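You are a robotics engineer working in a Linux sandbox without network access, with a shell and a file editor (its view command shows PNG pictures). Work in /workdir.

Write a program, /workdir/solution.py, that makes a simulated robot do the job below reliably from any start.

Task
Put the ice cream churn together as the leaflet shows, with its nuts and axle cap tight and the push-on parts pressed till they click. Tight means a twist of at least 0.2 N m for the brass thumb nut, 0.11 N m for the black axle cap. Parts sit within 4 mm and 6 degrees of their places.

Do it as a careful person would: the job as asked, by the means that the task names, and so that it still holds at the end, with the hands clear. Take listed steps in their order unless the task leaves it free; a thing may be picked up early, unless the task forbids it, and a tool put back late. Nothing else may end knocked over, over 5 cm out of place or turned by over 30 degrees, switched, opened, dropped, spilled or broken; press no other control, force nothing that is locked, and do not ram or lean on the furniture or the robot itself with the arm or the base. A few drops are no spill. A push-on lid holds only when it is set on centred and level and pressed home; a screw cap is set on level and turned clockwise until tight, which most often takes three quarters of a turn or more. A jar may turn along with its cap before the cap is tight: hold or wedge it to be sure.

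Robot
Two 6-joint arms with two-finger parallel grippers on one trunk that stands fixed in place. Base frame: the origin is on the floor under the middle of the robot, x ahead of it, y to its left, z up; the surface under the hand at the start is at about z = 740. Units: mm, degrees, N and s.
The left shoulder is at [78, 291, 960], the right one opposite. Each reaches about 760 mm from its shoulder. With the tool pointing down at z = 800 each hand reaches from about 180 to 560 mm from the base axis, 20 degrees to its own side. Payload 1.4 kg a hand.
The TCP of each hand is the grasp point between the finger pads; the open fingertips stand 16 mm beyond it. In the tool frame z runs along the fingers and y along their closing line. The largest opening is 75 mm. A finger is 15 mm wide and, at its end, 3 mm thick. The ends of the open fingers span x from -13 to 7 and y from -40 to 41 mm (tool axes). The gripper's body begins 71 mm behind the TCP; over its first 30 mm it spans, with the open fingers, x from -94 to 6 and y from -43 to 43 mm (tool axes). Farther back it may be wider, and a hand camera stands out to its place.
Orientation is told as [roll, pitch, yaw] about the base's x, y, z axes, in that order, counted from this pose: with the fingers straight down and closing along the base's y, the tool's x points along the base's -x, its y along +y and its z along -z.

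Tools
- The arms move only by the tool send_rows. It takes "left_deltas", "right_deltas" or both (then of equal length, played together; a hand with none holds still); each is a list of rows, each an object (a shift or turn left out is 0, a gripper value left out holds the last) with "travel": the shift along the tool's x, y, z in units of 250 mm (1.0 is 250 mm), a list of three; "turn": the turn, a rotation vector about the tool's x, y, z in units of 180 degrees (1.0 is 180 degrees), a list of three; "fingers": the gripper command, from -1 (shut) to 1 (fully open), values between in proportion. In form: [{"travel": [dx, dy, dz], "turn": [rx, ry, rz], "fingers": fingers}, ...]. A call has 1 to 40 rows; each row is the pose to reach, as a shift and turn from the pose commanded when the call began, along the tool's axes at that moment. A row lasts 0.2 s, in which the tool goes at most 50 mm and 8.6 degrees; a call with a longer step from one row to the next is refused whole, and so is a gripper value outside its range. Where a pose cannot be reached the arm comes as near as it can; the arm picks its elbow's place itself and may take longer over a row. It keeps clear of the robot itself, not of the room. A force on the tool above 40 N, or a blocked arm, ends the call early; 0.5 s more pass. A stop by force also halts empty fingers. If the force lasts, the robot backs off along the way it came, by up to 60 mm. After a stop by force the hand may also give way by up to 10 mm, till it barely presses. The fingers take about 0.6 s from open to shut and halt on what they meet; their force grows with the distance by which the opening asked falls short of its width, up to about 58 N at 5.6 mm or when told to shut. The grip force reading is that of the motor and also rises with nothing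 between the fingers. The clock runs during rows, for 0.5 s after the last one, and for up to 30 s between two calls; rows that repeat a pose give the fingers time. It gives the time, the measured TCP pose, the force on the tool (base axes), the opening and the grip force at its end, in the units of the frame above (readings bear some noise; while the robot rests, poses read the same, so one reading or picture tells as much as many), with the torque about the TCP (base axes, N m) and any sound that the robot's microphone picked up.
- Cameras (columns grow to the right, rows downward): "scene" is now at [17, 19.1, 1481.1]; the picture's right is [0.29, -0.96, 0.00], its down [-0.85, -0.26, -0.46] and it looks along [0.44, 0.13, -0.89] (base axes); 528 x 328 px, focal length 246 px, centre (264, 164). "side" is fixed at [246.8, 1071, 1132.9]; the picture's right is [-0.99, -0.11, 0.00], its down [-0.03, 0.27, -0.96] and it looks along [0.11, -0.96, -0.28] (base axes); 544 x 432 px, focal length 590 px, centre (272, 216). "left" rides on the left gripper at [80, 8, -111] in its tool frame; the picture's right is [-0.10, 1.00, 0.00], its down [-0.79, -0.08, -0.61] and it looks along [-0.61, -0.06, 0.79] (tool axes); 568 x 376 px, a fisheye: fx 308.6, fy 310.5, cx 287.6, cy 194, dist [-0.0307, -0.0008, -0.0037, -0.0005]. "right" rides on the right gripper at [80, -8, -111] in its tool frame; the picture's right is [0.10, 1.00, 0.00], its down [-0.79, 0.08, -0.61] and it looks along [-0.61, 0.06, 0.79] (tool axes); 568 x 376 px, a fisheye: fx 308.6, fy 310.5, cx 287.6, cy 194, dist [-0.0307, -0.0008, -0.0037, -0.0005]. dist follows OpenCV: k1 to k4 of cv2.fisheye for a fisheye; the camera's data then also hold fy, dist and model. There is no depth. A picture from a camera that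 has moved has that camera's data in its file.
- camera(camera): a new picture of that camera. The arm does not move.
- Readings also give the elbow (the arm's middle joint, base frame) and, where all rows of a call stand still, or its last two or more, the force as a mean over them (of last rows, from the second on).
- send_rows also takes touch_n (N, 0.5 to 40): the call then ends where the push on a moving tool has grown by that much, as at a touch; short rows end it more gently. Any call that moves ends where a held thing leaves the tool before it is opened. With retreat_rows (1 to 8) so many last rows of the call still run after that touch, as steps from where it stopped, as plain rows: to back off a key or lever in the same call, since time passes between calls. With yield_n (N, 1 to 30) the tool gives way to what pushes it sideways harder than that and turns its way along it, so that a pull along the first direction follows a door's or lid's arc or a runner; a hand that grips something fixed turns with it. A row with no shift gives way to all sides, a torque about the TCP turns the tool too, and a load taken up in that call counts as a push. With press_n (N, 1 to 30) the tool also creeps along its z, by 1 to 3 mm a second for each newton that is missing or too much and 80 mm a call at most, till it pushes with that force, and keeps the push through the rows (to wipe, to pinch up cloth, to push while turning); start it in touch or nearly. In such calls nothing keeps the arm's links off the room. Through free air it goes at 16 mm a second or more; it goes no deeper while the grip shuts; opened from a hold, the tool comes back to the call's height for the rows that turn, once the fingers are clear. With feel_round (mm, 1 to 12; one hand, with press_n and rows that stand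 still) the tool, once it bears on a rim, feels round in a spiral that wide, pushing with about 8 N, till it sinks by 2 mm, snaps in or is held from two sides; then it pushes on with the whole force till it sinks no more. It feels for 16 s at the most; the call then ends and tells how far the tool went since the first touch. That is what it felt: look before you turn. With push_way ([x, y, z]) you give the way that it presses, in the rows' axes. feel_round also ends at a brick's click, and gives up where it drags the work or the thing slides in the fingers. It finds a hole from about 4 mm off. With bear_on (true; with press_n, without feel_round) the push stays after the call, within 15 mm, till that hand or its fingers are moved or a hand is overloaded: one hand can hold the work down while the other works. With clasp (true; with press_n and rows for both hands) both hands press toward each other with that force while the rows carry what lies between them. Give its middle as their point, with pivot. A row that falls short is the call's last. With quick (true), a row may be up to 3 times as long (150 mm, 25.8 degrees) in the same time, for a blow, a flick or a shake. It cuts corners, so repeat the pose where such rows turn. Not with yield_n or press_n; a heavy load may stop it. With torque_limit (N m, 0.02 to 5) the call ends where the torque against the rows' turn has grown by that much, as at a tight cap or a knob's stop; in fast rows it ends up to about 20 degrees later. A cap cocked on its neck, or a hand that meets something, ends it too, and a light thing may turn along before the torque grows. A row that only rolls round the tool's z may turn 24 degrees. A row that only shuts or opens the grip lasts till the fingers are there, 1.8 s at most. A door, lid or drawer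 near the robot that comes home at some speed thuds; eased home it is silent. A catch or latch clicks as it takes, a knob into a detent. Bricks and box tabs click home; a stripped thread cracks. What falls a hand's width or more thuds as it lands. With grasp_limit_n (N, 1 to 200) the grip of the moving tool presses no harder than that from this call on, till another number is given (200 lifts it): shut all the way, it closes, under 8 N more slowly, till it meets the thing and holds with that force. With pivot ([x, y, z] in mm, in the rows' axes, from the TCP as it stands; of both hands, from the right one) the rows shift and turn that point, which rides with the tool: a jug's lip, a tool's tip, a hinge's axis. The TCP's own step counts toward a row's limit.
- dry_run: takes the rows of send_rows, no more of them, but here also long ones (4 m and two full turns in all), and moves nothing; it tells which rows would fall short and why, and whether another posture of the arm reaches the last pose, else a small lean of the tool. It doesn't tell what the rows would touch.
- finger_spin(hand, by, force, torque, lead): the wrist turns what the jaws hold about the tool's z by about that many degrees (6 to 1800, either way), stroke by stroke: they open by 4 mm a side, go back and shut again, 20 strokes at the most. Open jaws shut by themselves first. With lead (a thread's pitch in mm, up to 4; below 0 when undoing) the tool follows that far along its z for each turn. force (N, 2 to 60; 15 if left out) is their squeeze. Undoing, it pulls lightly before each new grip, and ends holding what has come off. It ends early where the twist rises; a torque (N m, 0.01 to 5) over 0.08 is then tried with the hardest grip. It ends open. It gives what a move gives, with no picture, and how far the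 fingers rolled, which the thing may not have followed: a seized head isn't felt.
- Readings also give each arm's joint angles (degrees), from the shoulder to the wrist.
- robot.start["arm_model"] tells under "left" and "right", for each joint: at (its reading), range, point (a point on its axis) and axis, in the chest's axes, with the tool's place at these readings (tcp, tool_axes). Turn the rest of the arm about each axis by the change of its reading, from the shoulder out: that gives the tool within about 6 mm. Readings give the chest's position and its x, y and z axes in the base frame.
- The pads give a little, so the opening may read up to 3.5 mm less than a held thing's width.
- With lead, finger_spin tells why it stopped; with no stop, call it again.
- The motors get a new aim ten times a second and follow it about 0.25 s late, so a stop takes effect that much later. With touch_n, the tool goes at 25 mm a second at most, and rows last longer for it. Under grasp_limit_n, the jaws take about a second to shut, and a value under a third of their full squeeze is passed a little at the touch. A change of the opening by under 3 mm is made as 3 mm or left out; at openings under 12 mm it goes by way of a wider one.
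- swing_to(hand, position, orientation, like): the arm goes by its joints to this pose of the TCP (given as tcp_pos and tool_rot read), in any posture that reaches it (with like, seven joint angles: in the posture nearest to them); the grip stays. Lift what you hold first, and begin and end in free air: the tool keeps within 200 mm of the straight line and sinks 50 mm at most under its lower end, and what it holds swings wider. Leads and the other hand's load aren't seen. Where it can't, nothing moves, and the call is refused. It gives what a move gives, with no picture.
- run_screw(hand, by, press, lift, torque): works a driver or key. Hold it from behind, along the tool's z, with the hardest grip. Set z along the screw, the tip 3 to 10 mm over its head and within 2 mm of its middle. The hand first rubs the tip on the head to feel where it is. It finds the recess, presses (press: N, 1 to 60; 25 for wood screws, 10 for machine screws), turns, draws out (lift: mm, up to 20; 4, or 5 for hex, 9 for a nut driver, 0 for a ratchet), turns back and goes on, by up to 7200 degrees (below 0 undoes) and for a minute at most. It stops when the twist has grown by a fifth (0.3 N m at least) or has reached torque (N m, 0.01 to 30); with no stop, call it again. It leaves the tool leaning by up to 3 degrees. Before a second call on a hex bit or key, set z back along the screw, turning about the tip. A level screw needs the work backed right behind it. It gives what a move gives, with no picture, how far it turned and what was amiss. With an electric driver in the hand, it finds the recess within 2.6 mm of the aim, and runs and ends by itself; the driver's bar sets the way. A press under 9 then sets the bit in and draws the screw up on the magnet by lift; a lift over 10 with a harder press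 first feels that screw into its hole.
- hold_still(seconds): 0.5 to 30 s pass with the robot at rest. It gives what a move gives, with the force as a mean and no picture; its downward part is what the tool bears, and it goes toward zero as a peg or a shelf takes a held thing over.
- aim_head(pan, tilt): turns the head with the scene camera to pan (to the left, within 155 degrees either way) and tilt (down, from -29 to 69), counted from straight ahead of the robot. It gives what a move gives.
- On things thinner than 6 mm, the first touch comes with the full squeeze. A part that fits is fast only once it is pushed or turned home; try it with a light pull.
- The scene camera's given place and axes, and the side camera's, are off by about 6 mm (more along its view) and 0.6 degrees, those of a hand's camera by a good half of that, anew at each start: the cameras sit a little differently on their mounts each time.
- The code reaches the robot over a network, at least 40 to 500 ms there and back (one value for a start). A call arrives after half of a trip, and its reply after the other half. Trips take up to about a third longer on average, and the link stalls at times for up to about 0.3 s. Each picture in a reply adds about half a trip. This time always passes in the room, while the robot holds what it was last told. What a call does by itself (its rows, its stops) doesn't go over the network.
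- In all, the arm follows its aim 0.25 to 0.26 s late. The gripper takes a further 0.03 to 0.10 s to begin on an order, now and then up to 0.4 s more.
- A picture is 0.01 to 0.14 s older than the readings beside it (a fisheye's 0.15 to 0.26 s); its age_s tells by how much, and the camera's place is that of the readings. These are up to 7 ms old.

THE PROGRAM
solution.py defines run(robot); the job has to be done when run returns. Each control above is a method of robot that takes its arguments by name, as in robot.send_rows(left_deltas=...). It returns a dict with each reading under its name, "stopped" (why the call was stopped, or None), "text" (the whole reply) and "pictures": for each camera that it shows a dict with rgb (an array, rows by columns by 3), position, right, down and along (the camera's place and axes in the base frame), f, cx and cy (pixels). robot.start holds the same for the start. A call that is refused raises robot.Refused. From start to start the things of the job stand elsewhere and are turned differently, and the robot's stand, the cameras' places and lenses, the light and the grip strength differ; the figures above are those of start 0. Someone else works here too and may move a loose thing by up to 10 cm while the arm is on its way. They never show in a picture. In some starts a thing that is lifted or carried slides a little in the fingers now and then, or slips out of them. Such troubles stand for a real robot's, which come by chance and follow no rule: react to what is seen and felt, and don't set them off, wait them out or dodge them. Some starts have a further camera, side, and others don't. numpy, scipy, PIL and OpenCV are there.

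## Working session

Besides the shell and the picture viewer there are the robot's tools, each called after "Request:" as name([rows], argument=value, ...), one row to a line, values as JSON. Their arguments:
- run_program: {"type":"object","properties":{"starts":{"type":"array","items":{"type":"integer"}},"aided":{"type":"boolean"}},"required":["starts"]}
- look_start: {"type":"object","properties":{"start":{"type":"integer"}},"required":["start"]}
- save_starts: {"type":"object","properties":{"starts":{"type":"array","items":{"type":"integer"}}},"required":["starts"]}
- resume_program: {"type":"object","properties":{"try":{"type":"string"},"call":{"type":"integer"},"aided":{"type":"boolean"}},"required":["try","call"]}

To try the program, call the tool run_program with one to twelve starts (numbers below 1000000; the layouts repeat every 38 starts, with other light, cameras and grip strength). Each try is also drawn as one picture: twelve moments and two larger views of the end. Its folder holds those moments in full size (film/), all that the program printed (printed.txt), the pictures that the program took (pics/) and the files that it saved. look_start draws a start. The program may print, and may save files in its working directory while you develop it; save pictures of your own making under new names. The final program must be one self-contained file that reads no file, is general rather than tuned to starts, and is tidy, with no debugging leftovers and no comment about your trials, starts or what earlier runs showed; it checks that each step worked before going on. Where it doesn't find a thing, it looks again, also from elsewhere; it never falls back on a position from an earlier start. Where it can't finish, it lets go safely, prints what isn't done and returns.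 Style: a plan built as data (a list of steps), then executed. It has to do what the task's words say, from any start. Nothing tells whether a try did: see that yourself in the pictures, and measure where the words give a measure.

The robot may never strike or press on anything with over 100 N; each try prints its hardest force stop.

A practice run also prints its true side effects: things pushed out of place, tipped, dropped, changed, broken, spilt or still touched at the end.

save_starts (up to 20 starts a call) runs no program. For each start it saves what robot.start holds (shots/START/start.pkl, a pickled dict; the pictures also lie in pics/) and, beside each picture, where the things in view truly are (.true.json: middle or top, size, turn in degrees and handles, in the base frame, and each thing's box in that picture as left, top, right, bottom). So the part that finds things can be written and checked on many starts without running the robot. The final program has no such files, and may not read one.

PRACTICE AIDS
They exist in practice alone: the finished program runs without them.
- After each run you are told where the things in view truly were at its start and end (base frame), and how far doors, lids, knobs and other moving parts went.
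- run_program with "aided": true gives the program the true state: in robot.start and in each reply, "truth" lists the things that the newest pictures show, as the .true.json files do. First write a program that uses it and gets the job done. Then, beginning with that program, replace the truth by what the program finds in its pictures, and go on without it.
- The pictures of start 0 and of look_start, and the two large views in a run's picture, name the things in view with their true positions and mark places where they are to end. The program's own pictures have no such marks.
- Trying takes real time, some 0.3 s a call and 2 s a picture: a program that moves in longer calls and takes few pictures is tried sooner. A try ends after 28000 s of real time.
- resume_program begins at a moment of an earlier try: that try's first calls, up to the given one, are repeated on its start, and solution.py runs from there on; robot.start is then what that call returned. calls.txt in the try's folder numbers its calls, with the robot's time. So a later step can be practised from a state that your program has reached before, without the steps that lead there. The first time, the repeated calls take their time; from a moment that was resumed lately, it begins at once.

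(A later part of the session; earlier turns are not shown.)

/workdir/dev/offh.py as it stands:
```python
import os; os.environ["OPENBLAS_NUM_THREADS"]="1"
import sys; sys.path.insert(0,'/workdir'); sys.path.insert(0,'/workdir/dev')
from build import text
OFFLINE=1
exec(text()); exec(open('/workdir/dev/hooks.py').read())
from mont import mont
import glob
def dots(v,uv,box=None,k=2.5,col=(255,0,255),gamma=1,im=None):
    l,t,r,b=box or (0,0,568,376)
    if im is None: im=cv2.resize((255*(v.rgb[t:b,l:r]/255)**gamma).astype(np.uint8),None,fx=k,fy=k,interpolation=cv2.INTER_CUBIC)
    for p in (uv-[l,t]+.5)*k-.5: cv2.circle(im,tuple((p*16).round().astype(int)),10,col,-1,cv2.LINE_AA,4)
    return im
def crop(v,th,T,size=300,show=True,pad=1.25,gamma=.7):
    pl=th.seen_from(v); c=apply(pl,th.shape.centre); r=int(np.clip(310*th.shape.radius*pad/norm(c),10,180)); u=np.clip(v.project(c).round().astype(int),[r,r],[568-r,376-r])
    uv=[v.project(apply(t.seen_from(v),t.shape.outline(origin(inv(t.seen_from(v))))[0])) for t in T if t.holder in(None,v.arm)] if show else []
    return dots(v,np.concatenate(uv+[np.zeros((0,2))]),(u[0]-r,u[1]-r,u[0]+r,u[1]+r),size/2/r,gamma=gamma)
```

```bash
cd /workdir && cat src/h_room.py src/i_survey.py src/j_grasp.py
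```

```text
# ---------------------------------------------------------------- keeping clear, and looking

class Room:
    """The arms and everything known to stand around them."""

    def __init__(self, robot):
        self.arms = [Arm(robot, name) for name in SIDES]
        self.things, self.rng = [], np.random.default_rng(0)
        self.spots = self.bare = None

    @property
    def churn(self):
        return [thing for thing in self.things if thing.mounted]

    @property
    def busy_arm(self):
        return max(self.arms, key=lambda arm: norm(arm.q - Arm.PARKED))

    def mounted(self, kind):
        return next(thing for thing in self.churn if thing.kind == kind)

    def shift_churn(self, shift):
        for thing in self.churn:
            thing.pose = shift @ thing.pose

    def others(self, *things):
        return [other for other in self.things if other not in things and not other.holder]

    def bare_around(self, points):
        """How far the bare table reaches around each point."""
        return sample(self.bare, (points[..., :2] - self.spots[0, 0, :2]) / Chart.CELL)

    def clearance(self, arm, q, opening=None, spare=(), load=True):
        """Least gap between the arm, with what it holds, and the things not spared. The gap of the
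        upper parts counts less, since they are less surely placed."""
        frames = arm.calibration.stand @ np.array(links(arm.side, np.nan_to_num(q) + arm.calibration.zeros))
        balls = hand_balls(arm.opening if opening is None else opening)
        if arm.held and load:
            hull = arm.held.shape.hull
            hull = apply(arm.held.pose, hull[::len(hull) // 70 + 1])
            balls = np.r_[balls, np.c_[hull, np.zeros(len(hull))]]
        forearm = np.linspace(origin(frames[2]), origin(frames[3]), 6, axis=-2)
        points = np.concatenate([apply(frames[-1], balls[:, :3]), forearm], -2)
        radii = np.r_[balls[:, 3] + 4 * (balls[:, 2] < -50), [50] * 6]
        body = [norm(np.maximum(points[..., ::2] - [155, 880], 0)) - 18, norm(points[..., :2]) - 45,
                norm(points[..., :2] - [60, -300 * arm.side]) - 70]
        gaps = np.min(body, 0) - radii
        gaps = np.minimum(gaps, points[..., 2] - np.where((radii < 3) & ("table" in spare), TABLE, BOARD + radii))
        for thing in self.things:
            if thing not in spare and not thing.holder:
                near = norm(points - thing.middle) < thing.shape.radius + radii + 25
                if near.any():
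                    gaps[near] = np.minimum(gaps[near], thing.distance(points[near]) - np.broadcast_to(radii, near.shape)[near])
        return gaps.min(-1)

    def passable(self, arm, a, b, gaps):
        """Whether the way between two postures keeps clear; near its ends their own gaps will do."""
        length = norm((b - a) * [8, 8, 6, 4, 3, 2])
        gone = np.linspace(0, length, int(length / 12) + 3)
        need = [np.interp(far, (0, 50, 160), (min(gap - 0.5, 6), np.clip(gap - 0.5, 2, 8), 15))
                for gap, far in zip(gaps, (gone, gone[::-1]))]
        return (self.clearance(arm, np.linspace(a, b, len(gone))) >= np.minimum(*need)).all()

    def route(self, arm, goal):
        ends = np.array([arm.q, goal])
        gaps = self.clearance(arm, ends)
        if self.passable(arm, *ends, gaps):
            return [goal]
        for size in (3, 6, 10, 15, 22, 30):
            stops = []
            for end, gap in zip(ends, gaps):
                near = end + size * self.rng.normal([0, -1, 0, 0, 0, 0], [0.5, 0.5, 0.8, 1, 0.3, 0.3], (16, 6))
                tool = links(arm.side, end)[-1]
                near = np.r_[joints_for(arm.side, np.array([at(z=5 * size) @ tool, tool @ at(z=-5 * size)])), near]
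                near = near[joint_margin(near) > 1]
                stops.append([q for q in near[self.clearance(arm, near) > 20][:5] if self.passable(arm, end, q, (gap, 20))])
            for a, b in sorted(itertools.product(*stops), key=lambda pair: norm(pair[0] - pair[1])):
                if self.passable(arm, a, b, (20, 20)):
                    return [a, b, goal]
        raise Trouble("no clear way was found")

    def go(self, arm, goal, rest=1):
        """Moves to a posture along a clear way."""
        way, arm.drift = self.route(arm, goal), np.eye(4)
        arm.move(way, 0.7 if arm.held else 1, rest)

    def make_way(self, arm=None):
        """Parks all arms but this one."""
        for other in self.arms:
            if other is not arm and norm(other.q - Arm.PARKED) > 5:
                self.go(other, Arm.PARKED)

    def rise(self, arm):
        """Lifts the hand straight up, till it is clear or can go no higher."""
        way = arm.joints(at(z=np.arange(10, 150, 10)) @ arm.tool)
        way = way[np.minimum.accumulate(joint_margin(way)) > 0]
        if len(way):
            arm.lead(way[:1 + np.minimum(self.clearance(arm, way), 25).argmax()], 0.2)

    def viewpoints(self, arm, marks, distance, count, like):
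        """Clear postures, not far from `like`, that show the marks from different sides."""
        n, middle, mount = 3000, marks.mean(0), arm.calibration.mount
        out = heading(middle - [60, 300 * arm.side, 0])
        lean = rz(out) @ ry(-self.rng.uniform(-10, 45, n)) @ rx(self.rng.normal(0, 12, n))
        facing = lean @ rz(self.rng.uniform(-115, 115, n)) @ ry(180) @ pose(rotation=mount[:3, :3])
        ray = unit(np.c_[self.rng.normal(0, 0.15, n), self.rng.uniform(-0.45, 0.05, n), np.ones(n)])
        cameras = pose(middle) @ facing @ pose(-ray * distance * self.rng.uniform(0.9, 1.35, (n, 1)))
        q = arm.calibration.rough_joints(cameras @ inv(mount))
        ways = unit(origin(cameras) - middle)
        keep = np.flatnonzero((joint_margin(q) > 3) & (ways[:, 2] > 0.4))[:400]
        keep = keep[self.clearance(arm, q[keep]) > 20]
        if not len(keep):
            raise Trouble("there is no place to look from")
        q, cameras, ways = q[keep], cameras[keep], ways[keep]
        p = apply(inv(cameras), marks).reshape(-1, 3)
        lens = View(arm, arm.lens)
        seen = sample(lens.clear, lens.project(p)) > 0
        for thing in self.things:
            if thing.holder is arm:
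                seen &= ~thing.shape.hides(apply(inv(thing.pose) @ mount, p), origin(inv(thing.pose) @ mount))
            elif not thing.holder and thing.kind != "cover":
                eyes = np.repeat(origin(inv(thing.pose) @ cameras), len(marks), 0)
                seen &= ~thing.shape.hides(np.tile(apply(inv(thing.pose), marks), (len(q), 1)), eyes)
        merit = 3 * seen.reshape(len(q), -1).mean(1) - norm(q - like) / 120 - norm(origin(cameras) - middle) / distance
        chosen = []
        for _ in range(count):
            chosen.append(merit.argmax())
            merit = merit - 1.2 * np.exp(-(angle(ways, ways[chosen[-1]]) / 28) ** 2)
        return q[chosen[::-1]]

    def look_at(self, arm, marks, distance, count, like):
        views = []
        for q in self.viewpoints(arm, marks, distance, count, like):
            self.go(arm, q, rest=3)
            views.append(arm.look())
        return views


# ---------------------------------------------------------------- taking stock

SURVEY = {
    "left": [(-33, 30, 81, 79, 53, 92), (13, 10, 96, 72, 59, 109), (35, 12, 76, 73, 99, 97), (37, -1, 109, 64, 112, 82),
             (60, 16, 98, 72, 130, -109), (47, 19, 79, 70, 122, -105), (0, 17, 83, 81, 128, -96),
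             (-25, -6, 119, 30, 99, -107), (-29, -11, 105, 59, 88, -76), (-22, 8, 80, 84, 90, 0), (-5, 5, 88, 78, 83, -10)],
    "right": [(-33, 30, 81, 79, 53, 92), (-10, 5, 90, 75, 80, 70), (13, 10, 96, 72, 59, 109), (35, 12, 76, 73, 99, 97),
              (37, -1, 109, 64, 112, 82), (35, 10, 78, 84, 90, 0), (60, 16, 98, 72, 130, -109),
              (47, 19, 79, 70, 122, -105), (40, -6, 119, 45, 99, -107), (25, -11, 105, 69, 88, -56), (8, 8, 82, 82, 83, 10)],
}
STOCK = ["pail", "bridge", "large gear", "crank", "nut", "nut", "small gear", "grip", "lid", "can", "dasher", "cap", "cover"]
GOOD_MATCH = 0.17
WHOLE_TABLE = (150, -650), (880, 750)


def survey(room):
    """Looks over the table with both hands, calibrates them and finds every part."""
    views = []
    for arm in room.arms:
        arm.move(Arm.PARKED)
    for arm in room.arms:
        for q in SURVEY[arm.name]:
            arm.move(q, rest=3)
            views.append(arm.look())
        arm.move(Arm.PARKED)
        calibrate_mount(arm, [view for view in views if view.arm is arm])
    calibrate_by_details(room.arms, views)
    room.things = [find_leaflet(Chart(views, (420, -550), (1000, 750)))]
    chart = Chart(views, *WHOLE_TABLE)
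    room.spots, room.bare = chart.spots, bare_table(chart)
    for kind in STOCK:
        room.things.append(search(chart, kind, room.things, [LYING if kind == "grip" else UPRIGHT]))
    parts = room.things[1:]
    parts[0].expect(at(*origin(parts[0].pose)[:2], TABLE) @ rz(heading(axis(parts[0].pose, 0))), (8, 8, 0.3, 0.1, 0.1, 30))
    adjust(views, parts, (3, 2, 2), parts, room.arms)
    for part in parts[1:]:
        part.expect_at_rest(0.5)
    adjust(views, parts, (2, 1.5, 1.5), parts, room.arms)


def search_table(room, thing):
    """Looks over the whole table again, from new places, for a part that is lost."""
    views = []
    for arm in room.arms:
        room.make_way(arm)
        for q in SURVEY[arm.name] + room.rng.uniform(-3, 3, (len(SURVEY[arm.name]), 6)):
            if room.clearance(arm, q) > 20:
                room.go(arm, q, rest=3)
                views.append(arm.look())
    found = search(Chart(views, *WHOLE_TABLE), thing.kind, room.others(thing), RESTS, thing.hints)
    if not found or found.match < 0.6 * GOOD_MATCH:
        raise Trouble(f"the {thing.kind} is nowhere to be seen")
    thing.pose = found.pose


# ---------------------------------------------------------------- choosing grasps

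PAD = np.array([-0.5, 0, 9])
ROUND, ACROSS = tuple(range(0, 360, 15)), (0, 180)


@dataclass(frozen=True)
class Hold:
    """A way to hold a part: where the pads' ends meet it, how wide it is there, and the grip force."""
    point: tuple
    width: float
    force: float = 50
    yaws: tuple = ROUND
    tilts: range = range(-50, 55, 5)
    around: tuple = (0,)
    cost: float = 0
    roll: float = 0

    @property
    def slack(self):
        """How much wider a part is to fingers that meet it askew."""
        return round(12 * abs(np.sin(np.radians(2 * self.roll))))

    def met(self, opening):
        return max(self.width - 4, 1) < opening < self.width + self.slack + 3

    def tool(self, yaw, tilt):
        """The tool's pose in the part's frame. A tilted finger holds higher, since its corner dips."""
        return (pose(self.point) @ rx(self.roll) @ at(z=4 * abs(np.sin(np.radians(tilt))))
                @ rz(yaw) @ ry(180 - tilt) @ pose(-PAD))


HOLDS = {
    "pail": [Hold((0, 73.3, 99), 9, 58, ACROSS, range(0, 60, 5), ROUND)],
    "can": [Hold((0, 40.5, 91), 4, 50, ACROSS, range(0, 75, 5), ROUND)],
    "dasher": [Hold((0, 0, 79), 14), Hold((0, 0, 112), 8, tilts=range(0, 85, 5), cost=0.5)],
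    "lid": [Hold((0, 0, 16.5), 26)],
    "bridge": [Hold((x, 0, 8.5), 54, yaws=ACROSS, cost=abs(x - 10) / 40) for x in (-10, 10, 25, 50)]
    + [Hold((36, 0, 22), 8, 58, cost=1)],
    "nut": [Hold((0, 0, 9), 26)],
    "large gear": [Hold((0, 0, 18), 20.6)],
    "small gear": [Hold((0, 0, 7.6), 24)],
    "cover": [Hold((x, 0, 12), 60, 35, ACROSS, cost=abs(x) / 20) for x in (-15, 0, 15)],
    "crank": [Hold((0, 0, 7.6), 28, yaws=tuple(yaw for yaw in ROUND if abs(wrap(yaw, 180)) < 50))],
    "cap": [Hold((0, 0, 8), 23.6)],
    "grip": [Hold((0, 0, 20), 23, tilts=range(-90, 150, 5)), Hold((0, 0, 8), 22, tilts=range(30, 150, 5), cost=1),
             Hold((0, 0, 19), 38, 20, ACROSS, range(1), range(0, 360, 3), cost=4, roll=90)]
    + [Hold((0, 0, 19), width, 30, ACROSS, range(-150, 155, 4), range(0, 360, 4), cost=7, roll=roll)
       for width, roll in ((23, 33), (38, 70), (38, 55))],
}


@dataclass
class Grasp:
    """`tool` is the tool's pose in the part's frame; `ends` are the poses that the part may be taken to."""
    cost: float = np.inf
    arm: Arm = None
    hold: Hold = None
    tool: np.ndarray = None
    ends: np.ndarray = None

    def __lt__(self, other):
        return self.cost < other.cost


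@cache
def hold_poses(kind, hold):
    """The tool's poses in the part's frame in which the open hand clears the part."""
    around, yaw, tilt = grid(hold.around, hold.yaws, hold.tilts)
    tools = rz(around) @ hold.tool(yaw, tilt)
    balls = hand_balls(hold.width + hold.slack + 10)
    return tools[(SHAPES[kind].distance(apply(tools, balls[:, :3])) - balls[:, 3]).min(1) > 1.5]


def strain(arm, tools, rise):
    """How awkward it is to be at these tool poses and `rise` above them; infinite where it can't be done."""
    margin = np.minimum(*[joint_margin(arm.calibration.rough_joints(at(z=z) @ tools)) for z in (0, rise)])
    return np.where(margin > 2, 6 / np.maximum(margin, 1), np.inf) + (angle(axis(tools), -UP) / 40) ** 2


def crowding(room, arm, tools, opening, spare):
    gap = room.clearance(arm, arm.calibration.rough_joints(tools), opening, (*spare, "table"), load=False)
    return np.where(gap > 0.5, 3 / np.clip(gap, 0.5, 8), np.inf)


def blindness(room, tools):
    """From 0 to 1: how much the fingers stand between their camera and the churn."""
    return np.clip(dot(axis(tools, 0)[..., :2], (origin(tools) - room.mounted("pail").middle)[..., :2]) / 90, 0, 1)


def cheapest(costs, surcharge, batch=40, rounds=12):
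    """Cost and index of the best choice, working out the slow surcharge only where it can matter."""
    order, best = np.argsort(costs)[:batch * rounds], (np.inf, 0)
    for some in np.split(order, range(batch, len(order), batch)):
        some = some[costs[some] < best[0] - 0.5]
        if len(some):
            best = min(best, *zip(costs[some] + surcharge(some), some))
    return best


def plan_grasp(room, thing, start, ends, rise, arms):
    """The best grasp to take a part from its start to one of the ends, coming from `rise` above it."""
    best, moving = Grasp(), room.churn if thing.mounted else [thing]
    for arm, hold in itertools.product(arms, HOLDS[thing.kind]):
        if hold.cost > best.cost or hold.slack and ends[0, 2, 2] > 0.7:
            continue
        tools = hold_poses(thing.kind, hold)
        first = hold.cost + np.maximum(strain(arm, start @ tools, 12), strain(arm, start @ tools @ at(z=-32), 0))
        for back in (0, 32):
            tools, first = tools[first < np.inf], first[first < np.inf]
            if len(tools):
                first += crowding(room, arm, start @ tools @ at(z=-back), hold.width + hold.slack + 16, [thing]) / 2
        tools, first = tools[first < np.inf], first[first < np.inf]
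        if len(tools):
            lasts = (ends @ tools[:, None]).reshape(-1, 4, 4)
            cost, choice = cheapest(np.repeat(first, len(ends)) + 2 * strain(arm, lasts, rise) + blindness(room, lasts),
                                    lambda some: crowding(room, arm, lasts[some], hold.width + 8, moving))
            best = min(best, Grasp(cost, arm, hold, tools[choice // len(ends)], ends))
    return best


def resting(kind, rests):
    """Poses of a part that rests these ways up on the table, with its middle over the origin."""
    rests = rests @ pose(-SHAPES[kind].centre)
    return at(z=TABLE - apply(rests, SHAPES[kind].hull)[..., 2].min(-1)) @ rests


def free_spots(room, thing):
    """A few places on the bare table where a part can wait, within easy reach of either arm or both."""
    spots = room.spots[::5, ::5].reshape(-1, 3)
    reach = norm(thing.shape.hull[:, :2] - thing.shape.centre[:2]).max()
    spots = spots[room.bare_around(spots) > reach + 25]
    gap = np.min([other.distance(spots + z * UP) for other in room.others(thing) for z in (BOARD + 5, BOARD + 115)], 0)
    spots, gap = spots[gap > reach + 25], gap[gap > reach + 25] - reach
    far = np.array([abs(norm(spots[:, :2] - arm.base) - 400) + np.maximum(130 - gap, 0) for arm in room.arms])
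    return spots[np.unique([cost.argmin() for cost in (*far, far.max(0))])] if len(spots) else spots


def plan_move(room, thing, seats, rise, arms):
    """The grasp that takes a part to its seat or, where that is awkward, to a place from where it is easy."""
    best = direct = plan_grasp(room, thing, thing.pose, seats, rise, arms)
    least = direct.cost - 1
    if least < 6.5:
        return best
    rests = rz(np.arange(0, PERIODS[thing.kind], 45))
    if thing.pose[2, 2] < 0.7:
        rests = np.r_[rests, rz(np.arange(0, 360, 45)) @ LYING]
    for spot, rest in itertools.product(free_spots(room, thing), resting(thing.kind, rests)):
        place = pose(spot) @ rest
        ends = place @ rz(np.arange(0, 360, 15 if PERIODS[thing.kind] < 90 else PERIODS[thing.kind]))
        onward = plan_grasp(room, thing, place, seats, rise, room.arms).cost
        if onward < least:
            first = plan_grasp(room, thing, thing.pose, ends, 15, arms)
            if first.cost / 2 + onward < least:
                best, least = first, first.cost / 2 + onward
    return best


def pail_trouble(room, places):
    """How hard it would be to work on the pail at these poses."""
    loose, cost = [thing for thing in room.things if not thing.mounted], 0
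    for arm in room.arms:
        out = origin(places)[..., :2] - arm.base
        crosswise = np.sin(np.radians(heading(out) - heading(axis(places, 0)))) ** 2
        share = sum(np.sign(thing.middle[1]) == arm.side for thing in loose if thing.kind in HOLDS) / 8
        cost = cost + share * (np.maximum(norm(out) - 420, 0) / 50) ** 2 * (1 + crosswise)
    for thing in loose:
        gap = norm(origin(places)[..., None, :2] - apply(thing.pose, thing.shape.hull[::9])[:, :2]).min(-1)
        cost = cost + (np.maximum(165 - gap, 0) / 35) ** 2
    return cost + (np.maximum(300 - origin(places)[..., 0], 0) / 30) ** 2


def better_pail_place(room):
    """A pose to which the pail is worth dragging across the bare table, or None."""
    start = level(room.mounted("pail").pose)
    shifts = np.c_[*grid(range(-200, 50, 10), range(-200, 200, 10), 0)]
    ways = origin(start) + np.linspace(0 * shifts, shifts, 8)
    room_left = [room.bare_around(ways) - 85]
    room_left += [thing.distance(ways + 15 * UP) - (115 if thing.shape.radius > 60 else 85) for thing in room.others(*room.churn)]
    shifts = shifts[np.all([left >= np.minimum(left[0] - 1, 0) for left in room_left], (0, 1))]
    which, spin = grid(range(len(shifts)), range(-60, 61, 15))
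    places = pose(shifts[which]) @ start @ rz(spin)
    costs = pail_trouble(room, places) + norm(shifts[which]) / 80 + abs(spin) / 90
    return places[costs.argmin()] if costs.min() < pail_trouble(room, start) - 1.5 else None


def plan_stroke(room, thing, place):
    """The arm, and the tool's poses every 3 degrees in the part's frame, for the best clockwise stroke."""
    hold, best = HOLDS[thing.kind][0], (0, None, None)
    for arm, tilt in itertools.product(room.arms, range(-10, 55, 5)):
        tools = hold.tool(np.arange(540, 0, -3), tilt)
        good = np.min([joint_margin(arm.calibration.rough_joints(at(z=z) @ place @ tools)) for z in (0, 30)], 0) > 6
        if good.any():
            good[good] = crowding(room, arm, place @ tools[good], hold.width + 12, [thing]) < np.inf
        for ok, run in itertools.groupby(range(len(tools)), good.__getitem__):
            run = list(run)
            run = run[max(len(run) - 61, 0) // 2:][:61]
            if ok and len(run) > 6 and len(run) / (1 + abs(tilt) / 30) > best[0]:
                best = len(run) / (1 + abs(tilt) / 30), arm, tools[run]
    if not best[0]:
        raise Trouble(f"no hand can turn the {thing.kind}")
    return best[1:]
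```

```bash
cd /workdir && cat src/k_handle.py src/m_plan.py
```

```text
# ---------------------------------------------------------------- picking up and putting down

def marks_of(thing):
    points = thing.shape.outline(thing.shape.centre + 300 * thing.pose[2, :3] + 1)[0]
    return apply(thing.pose, points[::len(points) // 20 + 1])


def locate_part(room, thing, views, reach):
    """Looks for a loose part within reach of where it was, first the same way up. Tells whether it is there."""
    chart = Chart(views, thing.middle - reach, thing.middle + reach)
    for rests, need in (RESTS[[round(angle(axis(thing.pose), UP) / 90)]], 1.5 * GOOD_MATCH), (RESTS, GOOD_MATCH):
        found = search(chart, thing.kind, room.others(thing), rests, [thing.pose, *thing.hints])
        if found and found.match > need:
            thing.pose = found.pose
            return True
    return False


def locate_churn(room, pail, views, reach):
    """Measures all that is mounted, after a search if the pail has been moved. Tells whether it is there."""
    def locked():
        for view in views:
            view.nudge = np.zeros(6)
            view.place()
        return np.median([lock_on(view, room.churn, room.things) for view in views]) > 0.28

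    if not locked():
        found = search(Chart(views, pail.middle - reach, pail.middle + reach), "pail", room.others(*room.churn), [UPRIGHT])
        if not found:
            return False
        shifts = at(*found.middle[:2], pail.pose[2, 3]) @ rz(np.arange(360)) @ inv(level(pail.pose))
        shift = shifts[sum(edge_score(views, thing.kind, shifts @ thing.pose) for thing in room.churn).argmax()]
        room.shift_churn(shift)
        if not locked():
            room.shift_churn(inv(shift))
            return False
    for view in views:
        view.scatter = View.SCATTER
    for reaches in (2,), (3, 2, 1.5):
        for thing in room.churn:
            thing.expect(level(thing.pose), SEATED)
        adjust(views, room.churn, reaches, room.things)
    return True


def seek_out(room, arm, thing, like, locate):
    """Finds a thing near where it was last seen and returns close views of it, or None.
    Where it has gone, looks again from farther off."""
    extra = 0
    room.make_way(arm)
    arm.open(Arm.WIDEST)
    for _ in range(5):
        middle = thing.middle
        views = room.look_at(arm, marks_of(thing), 150 + thing.shape.radius + extra, 3, like)
        if not locate(room, thing, views, thing.shape.radius + 70 + extra):
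            if extra > 150:
                break
            extra += 100
        elif extra or norm(thing.middle - middle) > 25:
            extra = 0
        else:
            return views
    return None


def inspect(room, arm, thing, like):
    if views := seek_out(room, arm, thing, like, locate_part):
        thing.expect_at_rest(1)
        adjust(views, [thing], (2, 1.5, 1.5), room.things)
    return views


def inspect_churn(room, arm):
    if views := seek_out(room, arm, room.mounted("pail"), arm.q, locate_churn):
        return views
    raise Trouble("the pail is nowhere to be seen")


def take_hold(room, thing, grasp, views):
    """Brings the open fingers to a part, with a last look from close by, and shuts them on it."""
    arm, group = grasp.arm, room.churn if thing.mounted else [thing]
    arm.open(grasp.hold.width + grasp.hold.slack + 16)
    room.go(arm, arm.joints(thing.pose @ grasp.tool @ at(z=-32)), rest=3)
    view, match = arm.look(), thing.match
    if lock_on(view, group, room.things) < 0.5 * match and thing.sightings > 30:
        raise Trouble(f"the {thing.kind} has moved")
    if not thing.mounted:
        view.scatter = 1.5 * View.SCATTER
        thing.expect_at_rest(1)
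        adjust(views + [view], [thing], (2, 1.5), room.things)
    arm.steer_by(view)
    tool = thing.pose @ grasp.tool
    arm.slide(tool, 0.2)
    arm.settle(tool, PAD, 0.6, tries=3)
    if norm(apply(arm.tool, PAD) - apply(tool, PAD)) > 4.5:
        raise Trouble(f"the fingers did not get to the {thing.kind}")
    arm.shut(grasp.hold.force)
    if not grasp.hold.met(arm.opening):
        raise Trouble(f"the fingers missed the {thing.kind}")


def fit_in_hand(room, thing, view, spread):
    """Fits a held part to a view. Returns how far it is off its expected place, along the camera's ray and across."""
    start, mount, found = thing.pose, view.arm.calibration.mount, []
    for move in likely_moves(view, [thing], room.things, spread, inv(mount) @ pose(PAD)):
        thing.pose = mount @ move @ inv(mount) @ start
        adjust([view], [thing], (3, 2, 1.5), room.things, steady=True)
        found.append((thing.match * (0.92 if found else 1), thing.pose))
    thing.match, thing.pose = max(found, key=lambda pair: pair[0])
    off = thing.middle - apply(thing.expected, thing.shape.centre)
    return dot(off, thing.ray), norm(np.cross(off, thing.ray))


def pick(room, thing, grasp, views):
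    arm = grasp.arm
    take_hold(room, thing, grasp, views)
    off = (apply(inv(arm.tool) @ thing.pose @ grasp.tool, PAD) - PAD) * [1, 0, 1]
    arm.held, thing.holder, thing.hold, thing.farther = thing, arm, grasp.hold, 0
    thing.pose = pose(off) @ inv(grasp.tool)
    thing.expect(thing.pose, IN_HAND, grasp.tool @ pose(PAD))
    thing.farther = np.clip(fit_in_hand(room, thing, arm.look(), IN_HAND)[0], -3.5, 3.5)
    thing.pose = pose(-thing.farther * thing.ray) @ thing.pose
    thing.expect(thing.pose, IN_HAND, thing.frame)
    room.rise(arm)


def follow(room, thing, view):
    """Measures a held part again, since it may have slid in the fingers. A small shift that shows
    only in its size is not to be trusted."""
    if not thing.hold.met(view.opening):
        raise Trouble(f"the {thing.kind} has slipped")
    match = thing.match
    along, across = fit_in_hand(room, thing, view, IN_HAND)
    if thing.match < 0.7 * match:
        along, across = fit_in_hand(room, thing, view, (6, 0.3, 6, 2, 12, 2))
    if across < 1.2 and abs(along) < 3.5:
        thing.pose = pose(-along * thing.ray) @ thing.pose


def release(room, arm):
    """Eases off, opens the fingers and lifts them clear."""
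    arm.relax()
    if thing := arm.held:
        thing.pose, thing.holder, arm.held = arm.tool @ thing.pose, None, None
    arm.open(arm.opening + 12)
    room.rise(arm)


def easiest(room, arm, ends, rise):
    """Which of the ends the held part is best taken to."""
    tools = ends @ inv(arm.held.pose)
    gaps = room.clearance(arm, arm.calibration.rough_joints(tools), arm.opening + 8, ["table"], load=False)
    margin = np.minimum(*[joint_margin(arm.calibration.rough_joints(at(z=z) @ tools)) for z in (0, rise)])
    ease = np.minimum(margin, 3 * (gaps + 2))
    if ease.max() <= 0:
        raise Trouble(f"the {arm.held.kind} sits badly in the fingers")
    return (10 / np.maximum(ease, 0.01) + blindness(room, tools)).argmin()


def put_down(room, arm, ends):
    """Sets the held part on the table."""
    thing = arm.held
    end = ends[easiest(room, arm, ends, 22)]
    room.go(arm, arm.joints(at(z=22) @ end @ inv(thing.pose)), rest=3)
    if thing.hold.met(arm.opening):
        follow(room, thing, arm.look())
    arm.slide(end @ inv(thing.pose), 0.1)
    arm.bear(1.5)
    release(room, arm)


def set_aside(room, arm):
    """Puts the held part on a free spot, upright if that can be done."""
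    thing = arm.held
    spots = pose(free_spots(room, thing))[:, None]
    for rest in RESTS:
        with contextlib.suppress(Trouble):
            return put_down(room, arm, (spots @ resting(thing.kind, rz(ROUND) @ rest)).reshape(-1, 4, 4))
    raise Trouble(f"there is no place for the {thing.kind}")


def fetch(room, thing, step):
    """Takes a part in a grasp that can set it on its seat, by way of the table if need be."""
    seats = step.seats(room)
    for _ in range(5):
        grasp = plan_move(room, thing, seats, step.rise, room.arms)
        arm = grasp.arm or min(room.arms, key=lambda arm: norm(arm.base - thing.middle[:2]))
        views = inspect(room, arm, thing, arm.joints(thing.pose @ grasp.tool) if grasp.arm else arm.q)
        if not views:
            search_table(room, thing)
        elif (grasp := plan_move(room, thing, seats, step.rise, [arm])).arm:
            pick(room, thing, grasp, views)
            if grasp.ends is seats:
                return
            put_down(room, arm, grasp.ends)
    raise Trouble(f"no hand can take the {thing.kind} to its place")


def draw_near(room):
    """Drags the pail to where the hands can work on it, if it stands badly."""
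    pail, goal = room.mounted("pail"), better_pail_place(room)
    if goal is None or not (arm := plan_grasp(room, pail, pail.pose, goal[None], 20, room.arms).arm):
        return
    start, views = pail.middle, inspect_churn(room, arm)
    grasp = plan_grasp(room, pail, pail.pose, goal[None], 20, [arm])
    if norm(pail.middle - start) > 10 or not grasp.arm:
        raise Trouble("the pail has moved")
    take_hold(room, pail, grasp, views)
    tool = inv(pail.pose) @ arm.tool
    goal[2, 3] = pail.pose[2, 3]
    arm.lead(arm.joints(pail.pose @ twist(np.linspace(0, untwist(inv(pail.pose) @ goal), 12)[1:]) @ tool), 0.12)
    for _ in range(4):
        if norm(origin(arm.tool @ inv(tool)) - origin(goal)) > 10:
            arm.glide(arm.aim + 0.6 * (arm.joints(goal @ tool) - arm.q), 0.1)
    shift = level(arm.tool @ inv(tool)) @ inv(level(pail.pose))
    shift[2, 3] = 0
    room.shift_churn(shift)
    release(room, arm)
    inspect_churn(room, arm)


# ---------------------------------------------------------------- the plan

@dataclass(frozen=True)
class Gate:
    """The top of a peg or a hole, at `x` and `z` on a mounted part. A part that comes within `play`
    of its middle slides on by `travel`. Where its yaw counts too, that acts on this `lever`."""
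    on: str
    x: float
    z: float
    play: float
    travel: float
    lever: float = 0

    def place(self, room):
        return level(room.mounted(self.on).pose @ at(self.x, 0, self.z))


@dataclass(frozen=True)
class Step:
    """A part comes from `rise` above its seat, passes the gates and sits `depth` below the last one.
    There it may stand `loose` and need centring, have to `click`, or have to be screwed down a thread
    of this `pitch` to a `torque` (N m)."""
    part: str
    gates: list
    depth: float
    rise: float
    yaws: tuple = ROUND
    loose: bool = False
    click: bool = False
    pitch: float = 0
    torque: float = 0

    def seats(self, room):
        return self.gates[-1].place(room) @ at(z=-self.depth) @ rz(self.yaws)


PLAN = [
    Step("can", [Gate("pail", 0, 18, 2, 8)], depth=8, rise=112, loose=True),
    Step("dasher", [Gate("can", 0, 100, 1.5, 96)], depth=96, rise=108, loose=True),
    Step("lid", [Gate("dasher", 0, 138.6, 1, 42), Gate("can", 0, 100, 1.5, 6)], depth=6, rise=60),
    Step("bridge", [Gate("pail", 0, 150, 1, 20, lever=90)], depth=20, rise=34, yaws=ACROSS),
    Step("nut", [Gate("pail", 90, 150, 0.9, 4.5)], depth=12, rise=25, pitch=1.25, torque=0.2),
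    Step("nut", [Gate("pail", -90, 150, 0.9, 4.5)], depth=12, rise=25, pitch=1.25, torque=0.2),
    Step("small gear", [Gate("dasher", 0, 138.6, 0.9, 7)], depth=10.6, rise=23, click=True),
    Step("large gear", [Gate("bridge", 36, 49.6, 0.9, 37)], depth=37.6, rise=50),
    Step("cover", [Gate("bridge", 22, 12, 1.2, 3, lever=40)], depth=4, rise=52, yaws=(0,), click=True),
    Step("crank", [Gate("bridge", 36, 40, 0.9, 9)], depth=12, rise=33, yaws=(-90,), click=True),
    Step("cap", [Gate("bridge", 36, 49.6, 0.9, 4.6)], depth=8.6, rise=21, pitch=1, torque=0.11),
    Step("grip", [Gate("crank", 60, 24, 0.9, 11)], depth=14, rise=26, click=True),
]
ATTEMPTS = 6


def free_hands(room):
    """After a trouble: lifts each hand that was at work, and sets aside what it still holds."""
    for arm in room.arms:
        part = arm.held
        if part and not part.mounted and arm.opening > 1:
            arm.relax()
            room.rise(arm)
            set_aside(room, arm)
        elif norm(arm.q - Arm.PARKED) > 5:
            release(room, arm)
            if part and not part.mounted:
                part.pose = at(*part.middle[:2]) @ resting(part.kind, UPRIGHT)


def recover(room):
    free_hands(room)
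    inspect_churn(room, room.busy_arm)


def carry_out(room, step, part):
    if not part.mounted:
        draw_near(room)
        fetch(room, part, step)
        Fitting(room, part.holder, step).run()
    if step.torque:
        Screwing(room, part, step).run()
    check_seat(room, part, step)


def persist(room, step):
    """Carries a step out, recovering from troubles and trying again."""
    part = next(thing for thing in room.things if thing.kind == step.part and not thing.mounted)
    for attempt in range(ATTEMPTS):
        try:
            if attempt:
                recover(room)
            return carry_out(room, step, part)
        except Trouble as trouble:
            print(f"{step.part}: {trouble}")
    raise Trouble(f"the {step.part} could not be fitted")


def run(robot):
    room, left = Room(robot), list(PLAN)
    try:
        survey(room)
        while left:
            persist(room, left[0])
            left.pop(0)
        print("The churn is put together.")
    except Trouble as trouble:
        print(f"Stopped: {trouble}. Not done: {', '.join(step.part for step in left)}.")
        with contextlib.suppress(Trouble):
            free_hands(room)
    with contextlib.suppress(Trouble):
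        room.make_way()
```

```bash
cd /workdir && cat src/l_mount.py; sed -n 95,196p src/d_shape.py
```

```text
# ---------------------------------------------------------------- putting parts together

def align(room, arm, step):
    """Measures in a new picture how the hand, and the part in it, stand to the churn."""
    kinds = {"pail", "bridge", *(gate.on for gate in step.gates)}
    view = arm.look()
    if arm.held:
        follow(room, arm.held, view)
    if lock_on(view, [thing for thing in room.churn if thing.kind in kinds], room.things) < 0.2:
        raise Trouble("the churn is not where it was")
    arm.steer_by(view)


class Fitting:
    """Guides a held part onto the churn."""

    HOVER = 6.0

    def __init__(self, room, arm, step):
        self.room, self.arm, self.step, self.part, self.clicks = room, arm, step, arm.held, arm.clicks
        self.yaw = rz(step.yaws[easiest(room, arm, step.seats(room), step.rise)])

    @property
    def clicked(self):
        return self.step.click and self.arm.clicks > self.clicks

    def tool(self, place, height=0.0):
        return place @ at(z=height) @ self.yaw @ inv(self.part.pose)

    def offset(self, place):
        """The part's x, y, z and yaw, counted from a place."""
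        return untwist(inv(place) @ self.arm.tool @ self.part.pose @ inv(self.yaw))[[0, 1, 2, 5]]

    def approach(self, seat):
        self.room.go(self.arm, self.arm.joints(self.tool(seat, self.step.rise)), rest=3)
        align(self.room, self.arm, self.step)

    def lower(self, place, height):
        for _ in range(8):
            above = self.offset(place)[2]
            self.arm.slide(self.tool(place, max(height, above - 25)), 0.12)
            if above < height + 25:
                return
        raise Trouble(f"the {self.part.kind} is stuck")

    def poke(self, place, hover=HOVER):
        """Lowers the part lightly at a place, by the shoulder alone, and measures where it gets to."""
        arm = self.arm
        shoulder = np.degrees(1 / (norm(origin(place)[:2] - arm.base) - 20))
        if (sunk := hover - self.offset(place)[2]) > hover / 2:
            arm.relax()
            arm.lead(arm.q - sunk * shoulder * np.eye(6)[1], 0.1)
        arm.settle(self.tool(place), origin(self.part.pose), 0.4, hover * shoulder, tries=5)
        arm.lead(arm.q + (self.offset(place)[2] + hover / 2) * shoulder * np.eye(6)[1], 0.04)
        arm.bear(2.5)
        align(self.room, arm, self.step)

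    def entries(self, gate):
        """Pokes about, and yields each place at which the part sinks into the gate. Each poke tells something
        of how far the measurements are out, which is most along the camera's ray."""
        place, rng = gate.place(self.room), self.room.rng
        ray = rotate(inv(place) @ self.arm.tool, self.part.ray)
        errors = rng.standard_t(4, (3000, 3)) * [0.7, 0.7, 0.3] + rng.standard_t(4, (3000, 1)) * ray * [1, 1, 0]
        pokes, top, drop = [], -np.inf if self.step.torque else 0, min(0.55 * gate.travel, 4)

        def fits(off):
            miss = np.hypot(norm(off[..., :2]), gate.lever * np.radians(off[..., 2]))
            return 0.01 + 0.4 * (1 + np.tanh((gate.play - miss) / 0.7))

        for _ in range(14):
            belief = np.prod([np.ones(len(errors))] + [fit if z < top - drop else 1 - fit for z, fit in pokes], 0)
            aims = -errors[rng.choice(len(errors), 80, p=belief / belief.sum())]
            aim = aims[(fits(aims[:, None] + errors) @ belief).argmax()] * [1, 1, bool(gate.lever)]
            if top == -np.inf:
                aim = (gate.play + 3) * X  # A touch beside the hole gives the height of the peg's top.
            self.poke(place @ at(*aim[:2]) @ rz(aim[2]))
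            x, y, z, yaw = self.offset(place)
            if z < top - drop or self.clicked:
                yield place @ at(x, y) @ rz(yaw)
                if z < -5:
                    break
                top = z
            pokes.append((z, np.maximum(fits(aim + errors), fits([x, y, yaw] + errors))))
            top = max(top, z)
        raise Trouble(f"the {self.part.kind} does not go on")

    def push_home(self, seat):
        """Presses the part down, ever harder if it has to click. Tells whether it is home."""
        if self.offset(seat)[2] > 6:
            self.lower(seat, 3)
        if self.step.loose:
            self.poke(at(*self.room.mounted("pail").middle[:2], seat[2, 3]) @ pose(rotation=seat[:3, :3]), 3)
        for force in range(4, 35 if self.step.click else 5 if self.step.loose else 14, 3):
            if not self.clicked:
                self.arm.bear(force)
        if self.step.click:
            return self.clicked
        self.arm.bear(2)
        align(self.room, self.arm, self.step)
        return self.offset(seat)[2] < 3.5

    def run(self):
        *first, last = self.step.gates
        self.part.hints = [last.place(self.room) @ at(z=-last.travel) @ self.yaw]
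        self.approach(last.place(self.room) @ at(z=-self.step.depth))
        for gate in first:
            self.lower(gate.place(self.room), self.HOVER)
            next(self.entries(gate))
        self.lower(last.place(self.room), self.HOVER)
        for place in self.entries(last):
            if self.step.torque or self.push_home(place @ at(z=-self.step.depth)):
                break
        self.part.mounted = True
        release(self.room, self.arm)


class Screwing:
    """Screws a nut or cap down, stroke by stroke: briskly and with a light grip while it runs free,
    then in small steps and with a firm grip."""

    def __init__(self, room, part, step):
        self.room, self.part, self.step, self.hold = room, part, step, HOLDS[part.kind][0]
        self.seat, self.twists = step.seats(room)[0], [0.05] * 5
        self.arm, self.tools = plan_stroke(room, part, self.seat)

    @property
    def left(self):
        """The degrees that are left to turn, going by the thread."""
        return (self.step.depth - self.step.gates[-1].travel) / self.step.pitch * 360 - self.part.turned

    def load(self, last):
        """The last twists that were felt, beyond the friction of the wrist."""
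        return np.array(self.twists[-last:]) - min(np.median(self.twists), 0.08)

    def turn(self, way, press, speed):
        arm = self.arm
        arm.glide(way[1:] + arm.lag(np.sign(np.diff(way, axis=0))) + arm.effort(origin(self.seat), -press * UP), speed)
        self.twists.append(arm.reply[arm.name + "_moment"][2])
        self.part.turned += 3 * (len(way) - 1)

    def grip(self, force):
        self.arm.shut(force)
        if not self.hold.met(self.arm.opening):
            self.part.mounted = self.part.turned > 0
            raise Trouble(f"the fingers missed the {self.part.kind}")

    def stroke(self):
        """Grips and turns once. Tells whether the part is tight."""
        way = self.arm.joints(self.part.pose @ self.tools)
        done = int(np.clip((self.left - 45) / 3, 0, len(way) - 1)) if self.load(1)[0] < 0.1 else 0
        if done:
            self.grip(20)
            self.turn(way[:done + 1], 3, 2 if self.part.turned else 1)
        if done < len(way) - 1:
            self.grip(self.hold.force)
        while done < len(way) - 1:
            loaded = self.load(4).max() > 0.08
            ahead = done + (1 if loaded else 3)
            self.turn(way[done:ahead + 1], 7 if loaded else 3, 1)
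            if done and self.load(2).min() > self.step.torque + 0.08:
                return True
            done = ahead
        return False

    def run(self):
        room, arm, part = self.room, self.arm, self.part
        room.make_way(arm)
        arm.open(self.hold.width + 14)
        room.go(arm, arm.joints(self.seat @ at(z=30) @ self.tools[0]), rest=3)
        for count in range(round((max(self.left, 0) + 1100) / (3 * len(self.tools)))):
            part.pose = self.seat @ at(z=max(self.left, 0) / 360 * self.step.pitch)
            if count % 5 == 0:
                align(room, arm, self.step)
                arm.slide(part.pose @ self.tools[0], 0.2)
                arm.settle(part.pose @ self.tools[0], PAD, 1, tries=2)
            if self.stroke():
                return release(room, arm)
            arm.relax()
            arm.open(self.hold.width + 14)
            arm.lead(arm.joints(part.pose @ self.tools[::6][::-1]), 2, rest=2)
        raise Trouble(f"the {part.kind} does not get tight")


def check_seat(room, part, step):
    """Looks the churn over and makes sure that the part sits where it should."""
    part.pose = at(z=step.seats(room)[0, 2, 3] - part.pose[2, 3]) @ level(part.pose)
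    inspect_churn(room, room.busy_arm)
    fast = step.click or step.torque
    if not fast and (norm(origin(part.pose) - origin(step.seats(room)[0])) > 3.8 or part.match < GOOD_MATCH):
        part.mounted = False
        raise Trouble(f"the {part.kind} is not on its seat")
            through = (out < np.interp(z, (z0, z1), bore) + skin).all(0)
            hidden |= (ends[0] < ends[1]) & (out < np.interp(z, (z0, z1), r) - skin).any(0) & ~through
        return hidden

    def outline(self, eye):
        """Points and directions of the edges and contours that the eye sees."""
        middle, r, flare = self.walls[:, :3], self.walls[:, 3:4], self.walls[:, 4:]
        cosine = (r[:, 0] + flare[:, 0] * (eye - middle)[:, 2]) / (norm((eye - middle)[:, :2]) + 1e-6)
        soft = self.soft_edges[:, 0]
        found = [self.edges, self.soft_edges[self.distance(soft + unit(soft - eye)) > 0.01]]
        for sign in (-1, 1):
            out = axis(rz(heading(eye - middle) + sign * np.degrees(np.arccos(np.clip(cosine, -1, 1)))), 0)
            found.append(np.stack([middle + r * out, unit(flare * out + UP)], 1)[abs(cosine) < 0.95])
        found = np.concatenate(found)
        found = found[abs(dot(found[:, 1], unit(eye - found[:, 0]))) < 0.97]
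        return found[~self.hides(found[:, 0], eye)].transpose(1, 0, 2)


def pail_shape():
    s = Shape(6).tube((70.3, 78), 0, 112.2, bore=(62.3, 69.8)).tube(66, 0, 10, rims=(NONE, NONE))
    s.tube(50.2, 10, 13.8, bore=44.3, rims=(NONE, SHARP))
    for z in (19.5, 29.5, 86, 96):
        s.ring(71.4 + 0.069 * z, z)
    s.step = 2.5
    for k in (-1, 1):
        s.block((k * 76.8, k * 102), (-14, 14), (125, 130)).block((k * 76.8, k * 81.8), (-14, 14), (85, 130))
        s.tube(4, 130, 150, k * 90, rims=(SHARP, NONE))
    s.finish().core = np.c_[*grid((-98, -82, 82, 98), (-10, -7, 7, 10), 127)]
    return s


def dasher_shape():
    s = Shape(4)
    for reach, height in [((27.3, 37), (0, 71)), ((-37, -27.3), (0, 71)), ((-37, 37), (0, 8)), ((-37, 37), (61.7, 71))]:
        s.block(reach, (-2, 2), height).block((-2, 2), reach, height)
    s.tube(4, 0, 71, rims=(NONE, NONE)).step = 1.5
    return s.tube(7, 71, 88).tube(4, 88, 138.6, rims=(NONE, NONE)).finish()


def bridge_shape():
    s = Shape(3).block((-103, 103), (-16, 16), (0, 8)).block((-20, 64), (-27, 27), (8, 12))
    return s.tube(4, 12, 49.6, 36, rims=(SHARP, NONE)).finish().ring(4.7, 8, -90).ring(4.7, 8, 90).ring(5.8, 12)


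def gear_shape(teeth, height, bore, hubs=()):
    pitch, corners = 0.9 * teeth, []
    for tooth in rz(np.arange(teeth) * 360 / teeth):
        corners += list(apply(tooth, [(pitch - 2, -1.9, height), (pitch + 1.7, -0.7, height),
                                      (pitch + 1.7, 0.7, height), (pitch - 2, 1.9, height)]))
    s = Shape(2).tube(pitch - 0.6, 0, height, bore=bore, rims=(NONE, NONE)).ring(bore, 0).ring(bore, height)
    s.walls[:, 3] = pitch + 1.5
    for r, z0, z1 in hubs:
        s.tube(r, z0, z1, bore=bore, rims=(NONE, SHARP))
    return s.finish().lines(*corners, corners[0])


def cover_shape():
    s = Shape(3).block((-45, 45), (-30, 30), (0, 19)).finish()
    s.step = 1.5
    return s.ring(11.9, 19, 14)


def crank_shape():
    s = Shape(2.5).tube(14, 0, 10, bore=8.3).block((10, 55), (-6.6, 6.6), (0, 9.5)).tube(11, 0, 9.5, 60)
    return s.tube(3.8, 9.5, 24, 60, rims=(SHARP, NONE)).finish()


def grip_shape():
    s = Shape(2).tube(11, 0, 15, bore=4.5, rims=(SHARP, NONE)).tube((11, 12), 15, 30, rims=(NONE, SOFT))
    return s.tube((12, 8), 30, 36, rims=(NONE, SOFT)).tube((8, 1), 36, 38, rims=(NONE, NONE)).finish()


def leaflet_shape():
    s = Shape(100)
    for z in range(0, 270, 45):
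        s.block((0.36 * z, 193), (-210, 210), (z, z + 45))
    return s.finish()


def finger_shape(opening):
    """The outline of both fingers as the hand's camera sees it."""
    s = Shape(2.5)
    for sign in (-1, 1):
        s.lines(*(FINGER[1:-1] + opening / 2 * Y) * [1, sign, 1])
    return s


SHAPES = {
    "leaflet": leaflet_shape(),
    "pail": pail_shape(),
    "can": Shape(4).tube(42.15, 0, 100, bore=38.9).tube(40, 0, 4, rims=(NONE, NONE)).finish(),
    "dasher": dasher_shape(),
    "lid": Shape(3).tube(45.1, 0, 9, rims=(NONE, SHARP)).tube(12.9, 9, 22, bore=4.9).finish(),
    "bridge": bridge_shape(),
    "nut": Shape(2).tube(13.15, 4.6, 16.6, bore=4.2).tube(9, 0, 4.6, bore=4.2, rims=(NONE, NONE)).finish(),
    "large gear": gear_shape(26, 10, 4.3, [(10.3, 10, 17), (7.5, 17, 28)]),
    "small gear": gear_shape(14, 10, 4.1),
    "cover": cover_shape(),
    "crank": crank_shape(),
    "grip": grip_shape(),
    "cap": Shape(2).tube(11.8, 0, 11.8, rims=(SOFT, SOFT)).tube((11.8, 4), 11.8, 15.5, rims=(NONE, SOFT)).finish(),
}
```

```bash
cd /workdir && cat dev/x4.py dev/t31.py dev/t32.py; ls runs | tail -30; ls runs/033*
```

```text
def run(robot):
    robot=Spy(robot); room=Room(robot); V=[]; cb=calibrate_by_details
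    _G['calibrate_by_details']=lambda arms,views:(V.extend(views),cb(arms,views))[1]
    survey(room); room.sv=V; room.sw=[]
    for arm in room.arms[::-1]:
        room.make_way(arm)
        for q1,q6,zs in ((8,0,range(36,82,5)),(8,-90,range(76,40,-6))):
            for q2 in zs:
                q3=np.arange(25,150,.5); Q=np.stack([0*q3+q1,0*q3+q2,q3,np.clip(160-q2-q3,-80,80),0*q3+90,0*q3+q6],1)
                z=origin(links(arm.side,Q)[-1])[:,2]; q=Q[abs(z-(850 if arm.side<0 else 930)).argmin()]
                if room.clearance(arm,q)<15: continue
                try: room.go(arm,q,rest=3)
                except Trouble as t: print(t); continue
                v=arm.look(); v.reply=arm.reply['text']; room.sw.append(v)
                arm.read(robot.hold_still(seconds=1.5)); v=arm.look(); v.reply=arm.reply['text']; room.sw.append(v)
    save('sweep',room)
from offh import *
sift=cv2.SIFT_create(900,contrastThreshold=0.02)
def feats(v):
    k,d=sift.detectAndCompute(cv2.cvtColor(v.rgb,cv2.COLOR_RGB2GRAY),v.clear); return np.array([x.pt for x in k])-.25,d
for s in sys.argv[1:]:
    room=restore(f'/workdir/runs/033_start{s}/sweep.pkl',None)
    T=[t for t in room.things[1:] if t.match>.2 and t.kind!='grip']
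    for i,v in enumerate(room.sw):
        if i%2==0: q0=v.q; continue
        v.scatter=np.array([8,8,8,1,1,1.]); c0=v.camera; best=[]
        for t in T: t.expect(t.pose,FIXED)
        try:
          for d in ((0,0,0),(-8,0,-3),(-16,0,-6)):
            v.nudge=untwist(inv(c0)@pose(d)@c0); v.place()
            adjust([v],T,(6,4,3,2,1.5),room.things); best.append((np.average([t.match for t in T],weights=[t.sightings+1 for t in T]),v.camera))
        except Exception as e: print(e); continue
        m,c=max(best,key=lambda b:b[0]); p=apply(c0,[0,0,200])
        print(s,v.n,v.arm.name[0],v.q.round(),'creep %.1f'%abs(v.q-q0).max(),'m%.2f'%m,'err',(apply(c@inv(c0),p)-p).round(1),untwist(c@inv(c0))[3:].round(1))
from offh import *
out={}
for s in sys.argv[1:]:
    room=restore(f'/workdir/runs/033_start{s}/sweep.pkl',None)
    T=[t for t in room.things[1:] if t.match>.2 and t.kind!='grip']; last=np.eye(4); arm=None
    for t in T: t.expect(t.pose,FIXED)
    for i,v in enumerate(room.sw):
        if i%2==0: continue
        if v.arm is not arm: last=np.eye(4); arm=v.arm
        v.scatter=np.array([20,20,20,1.5,1.5,1.5]); c0=v.camera; best=[]
        for d in ((0,0,0),(-4,-1,-2),(4,1,2),(-8,-2,-4),(8,2,4),(-4,0,0),(4,0,0),(0,-4,0),(0,4,0)):
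            v.nudge=untwist(inv(c0)@pose(d)@last@c0); v.place()
            adjust([v],T,(4,3,2,2,1.5),room.things); best.append((np.average([t.match for t in T],weights=[t.sightings+1 for t in T]),v.camera))
        m,c=max(best,key=lambda b:b[0]); p=apply(c0,[0,0,200]); last=c@inv(c0)
        read=links(arm.side,v.q)[-1]; true=c@inv(arm.calibration.mount)
        if arm.side<0 or i%4==1: print(s,v.arm.name[0],v.q.round(),'m%.2f'%m,'err',(apply(last,p)-p).round(1),untwist(last)[3:].round(1),'true-read',(origin(true)-origin(read)).round(1),turn_vector(true[:3,:3]@read[:3,:3].T).round(1))
017_start29
018_start29
019_start29
020_start29
021_start29
022_start29
023_start29
024_start29
025_start29
026_start29
027_start29
028_start29
029_start29
030_start29
031_start0
031_start29
031_start5
032_start0
032_start12
032_start15
032_start19
032_start24
032_start27
032_start34
032_start37
032_start4
032_start8
033_start34
033_start37
033_start8
runs/033_start34:
calls.txt
film
film.png
fits.pkl
pics
plays.pkl
printed.txt
solution.py
sweep.pkl

runs/033_start37:
calls.txt
film
film.png
fits.pkl
pics
plays.pkl
printed.txt
solution.py
sweep.pkl

runs/033_start8:
calls.txt
film
film.png
fits.pkl
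pics
plays.pkl
printed.txt
solution.py
sweep.pkl
```

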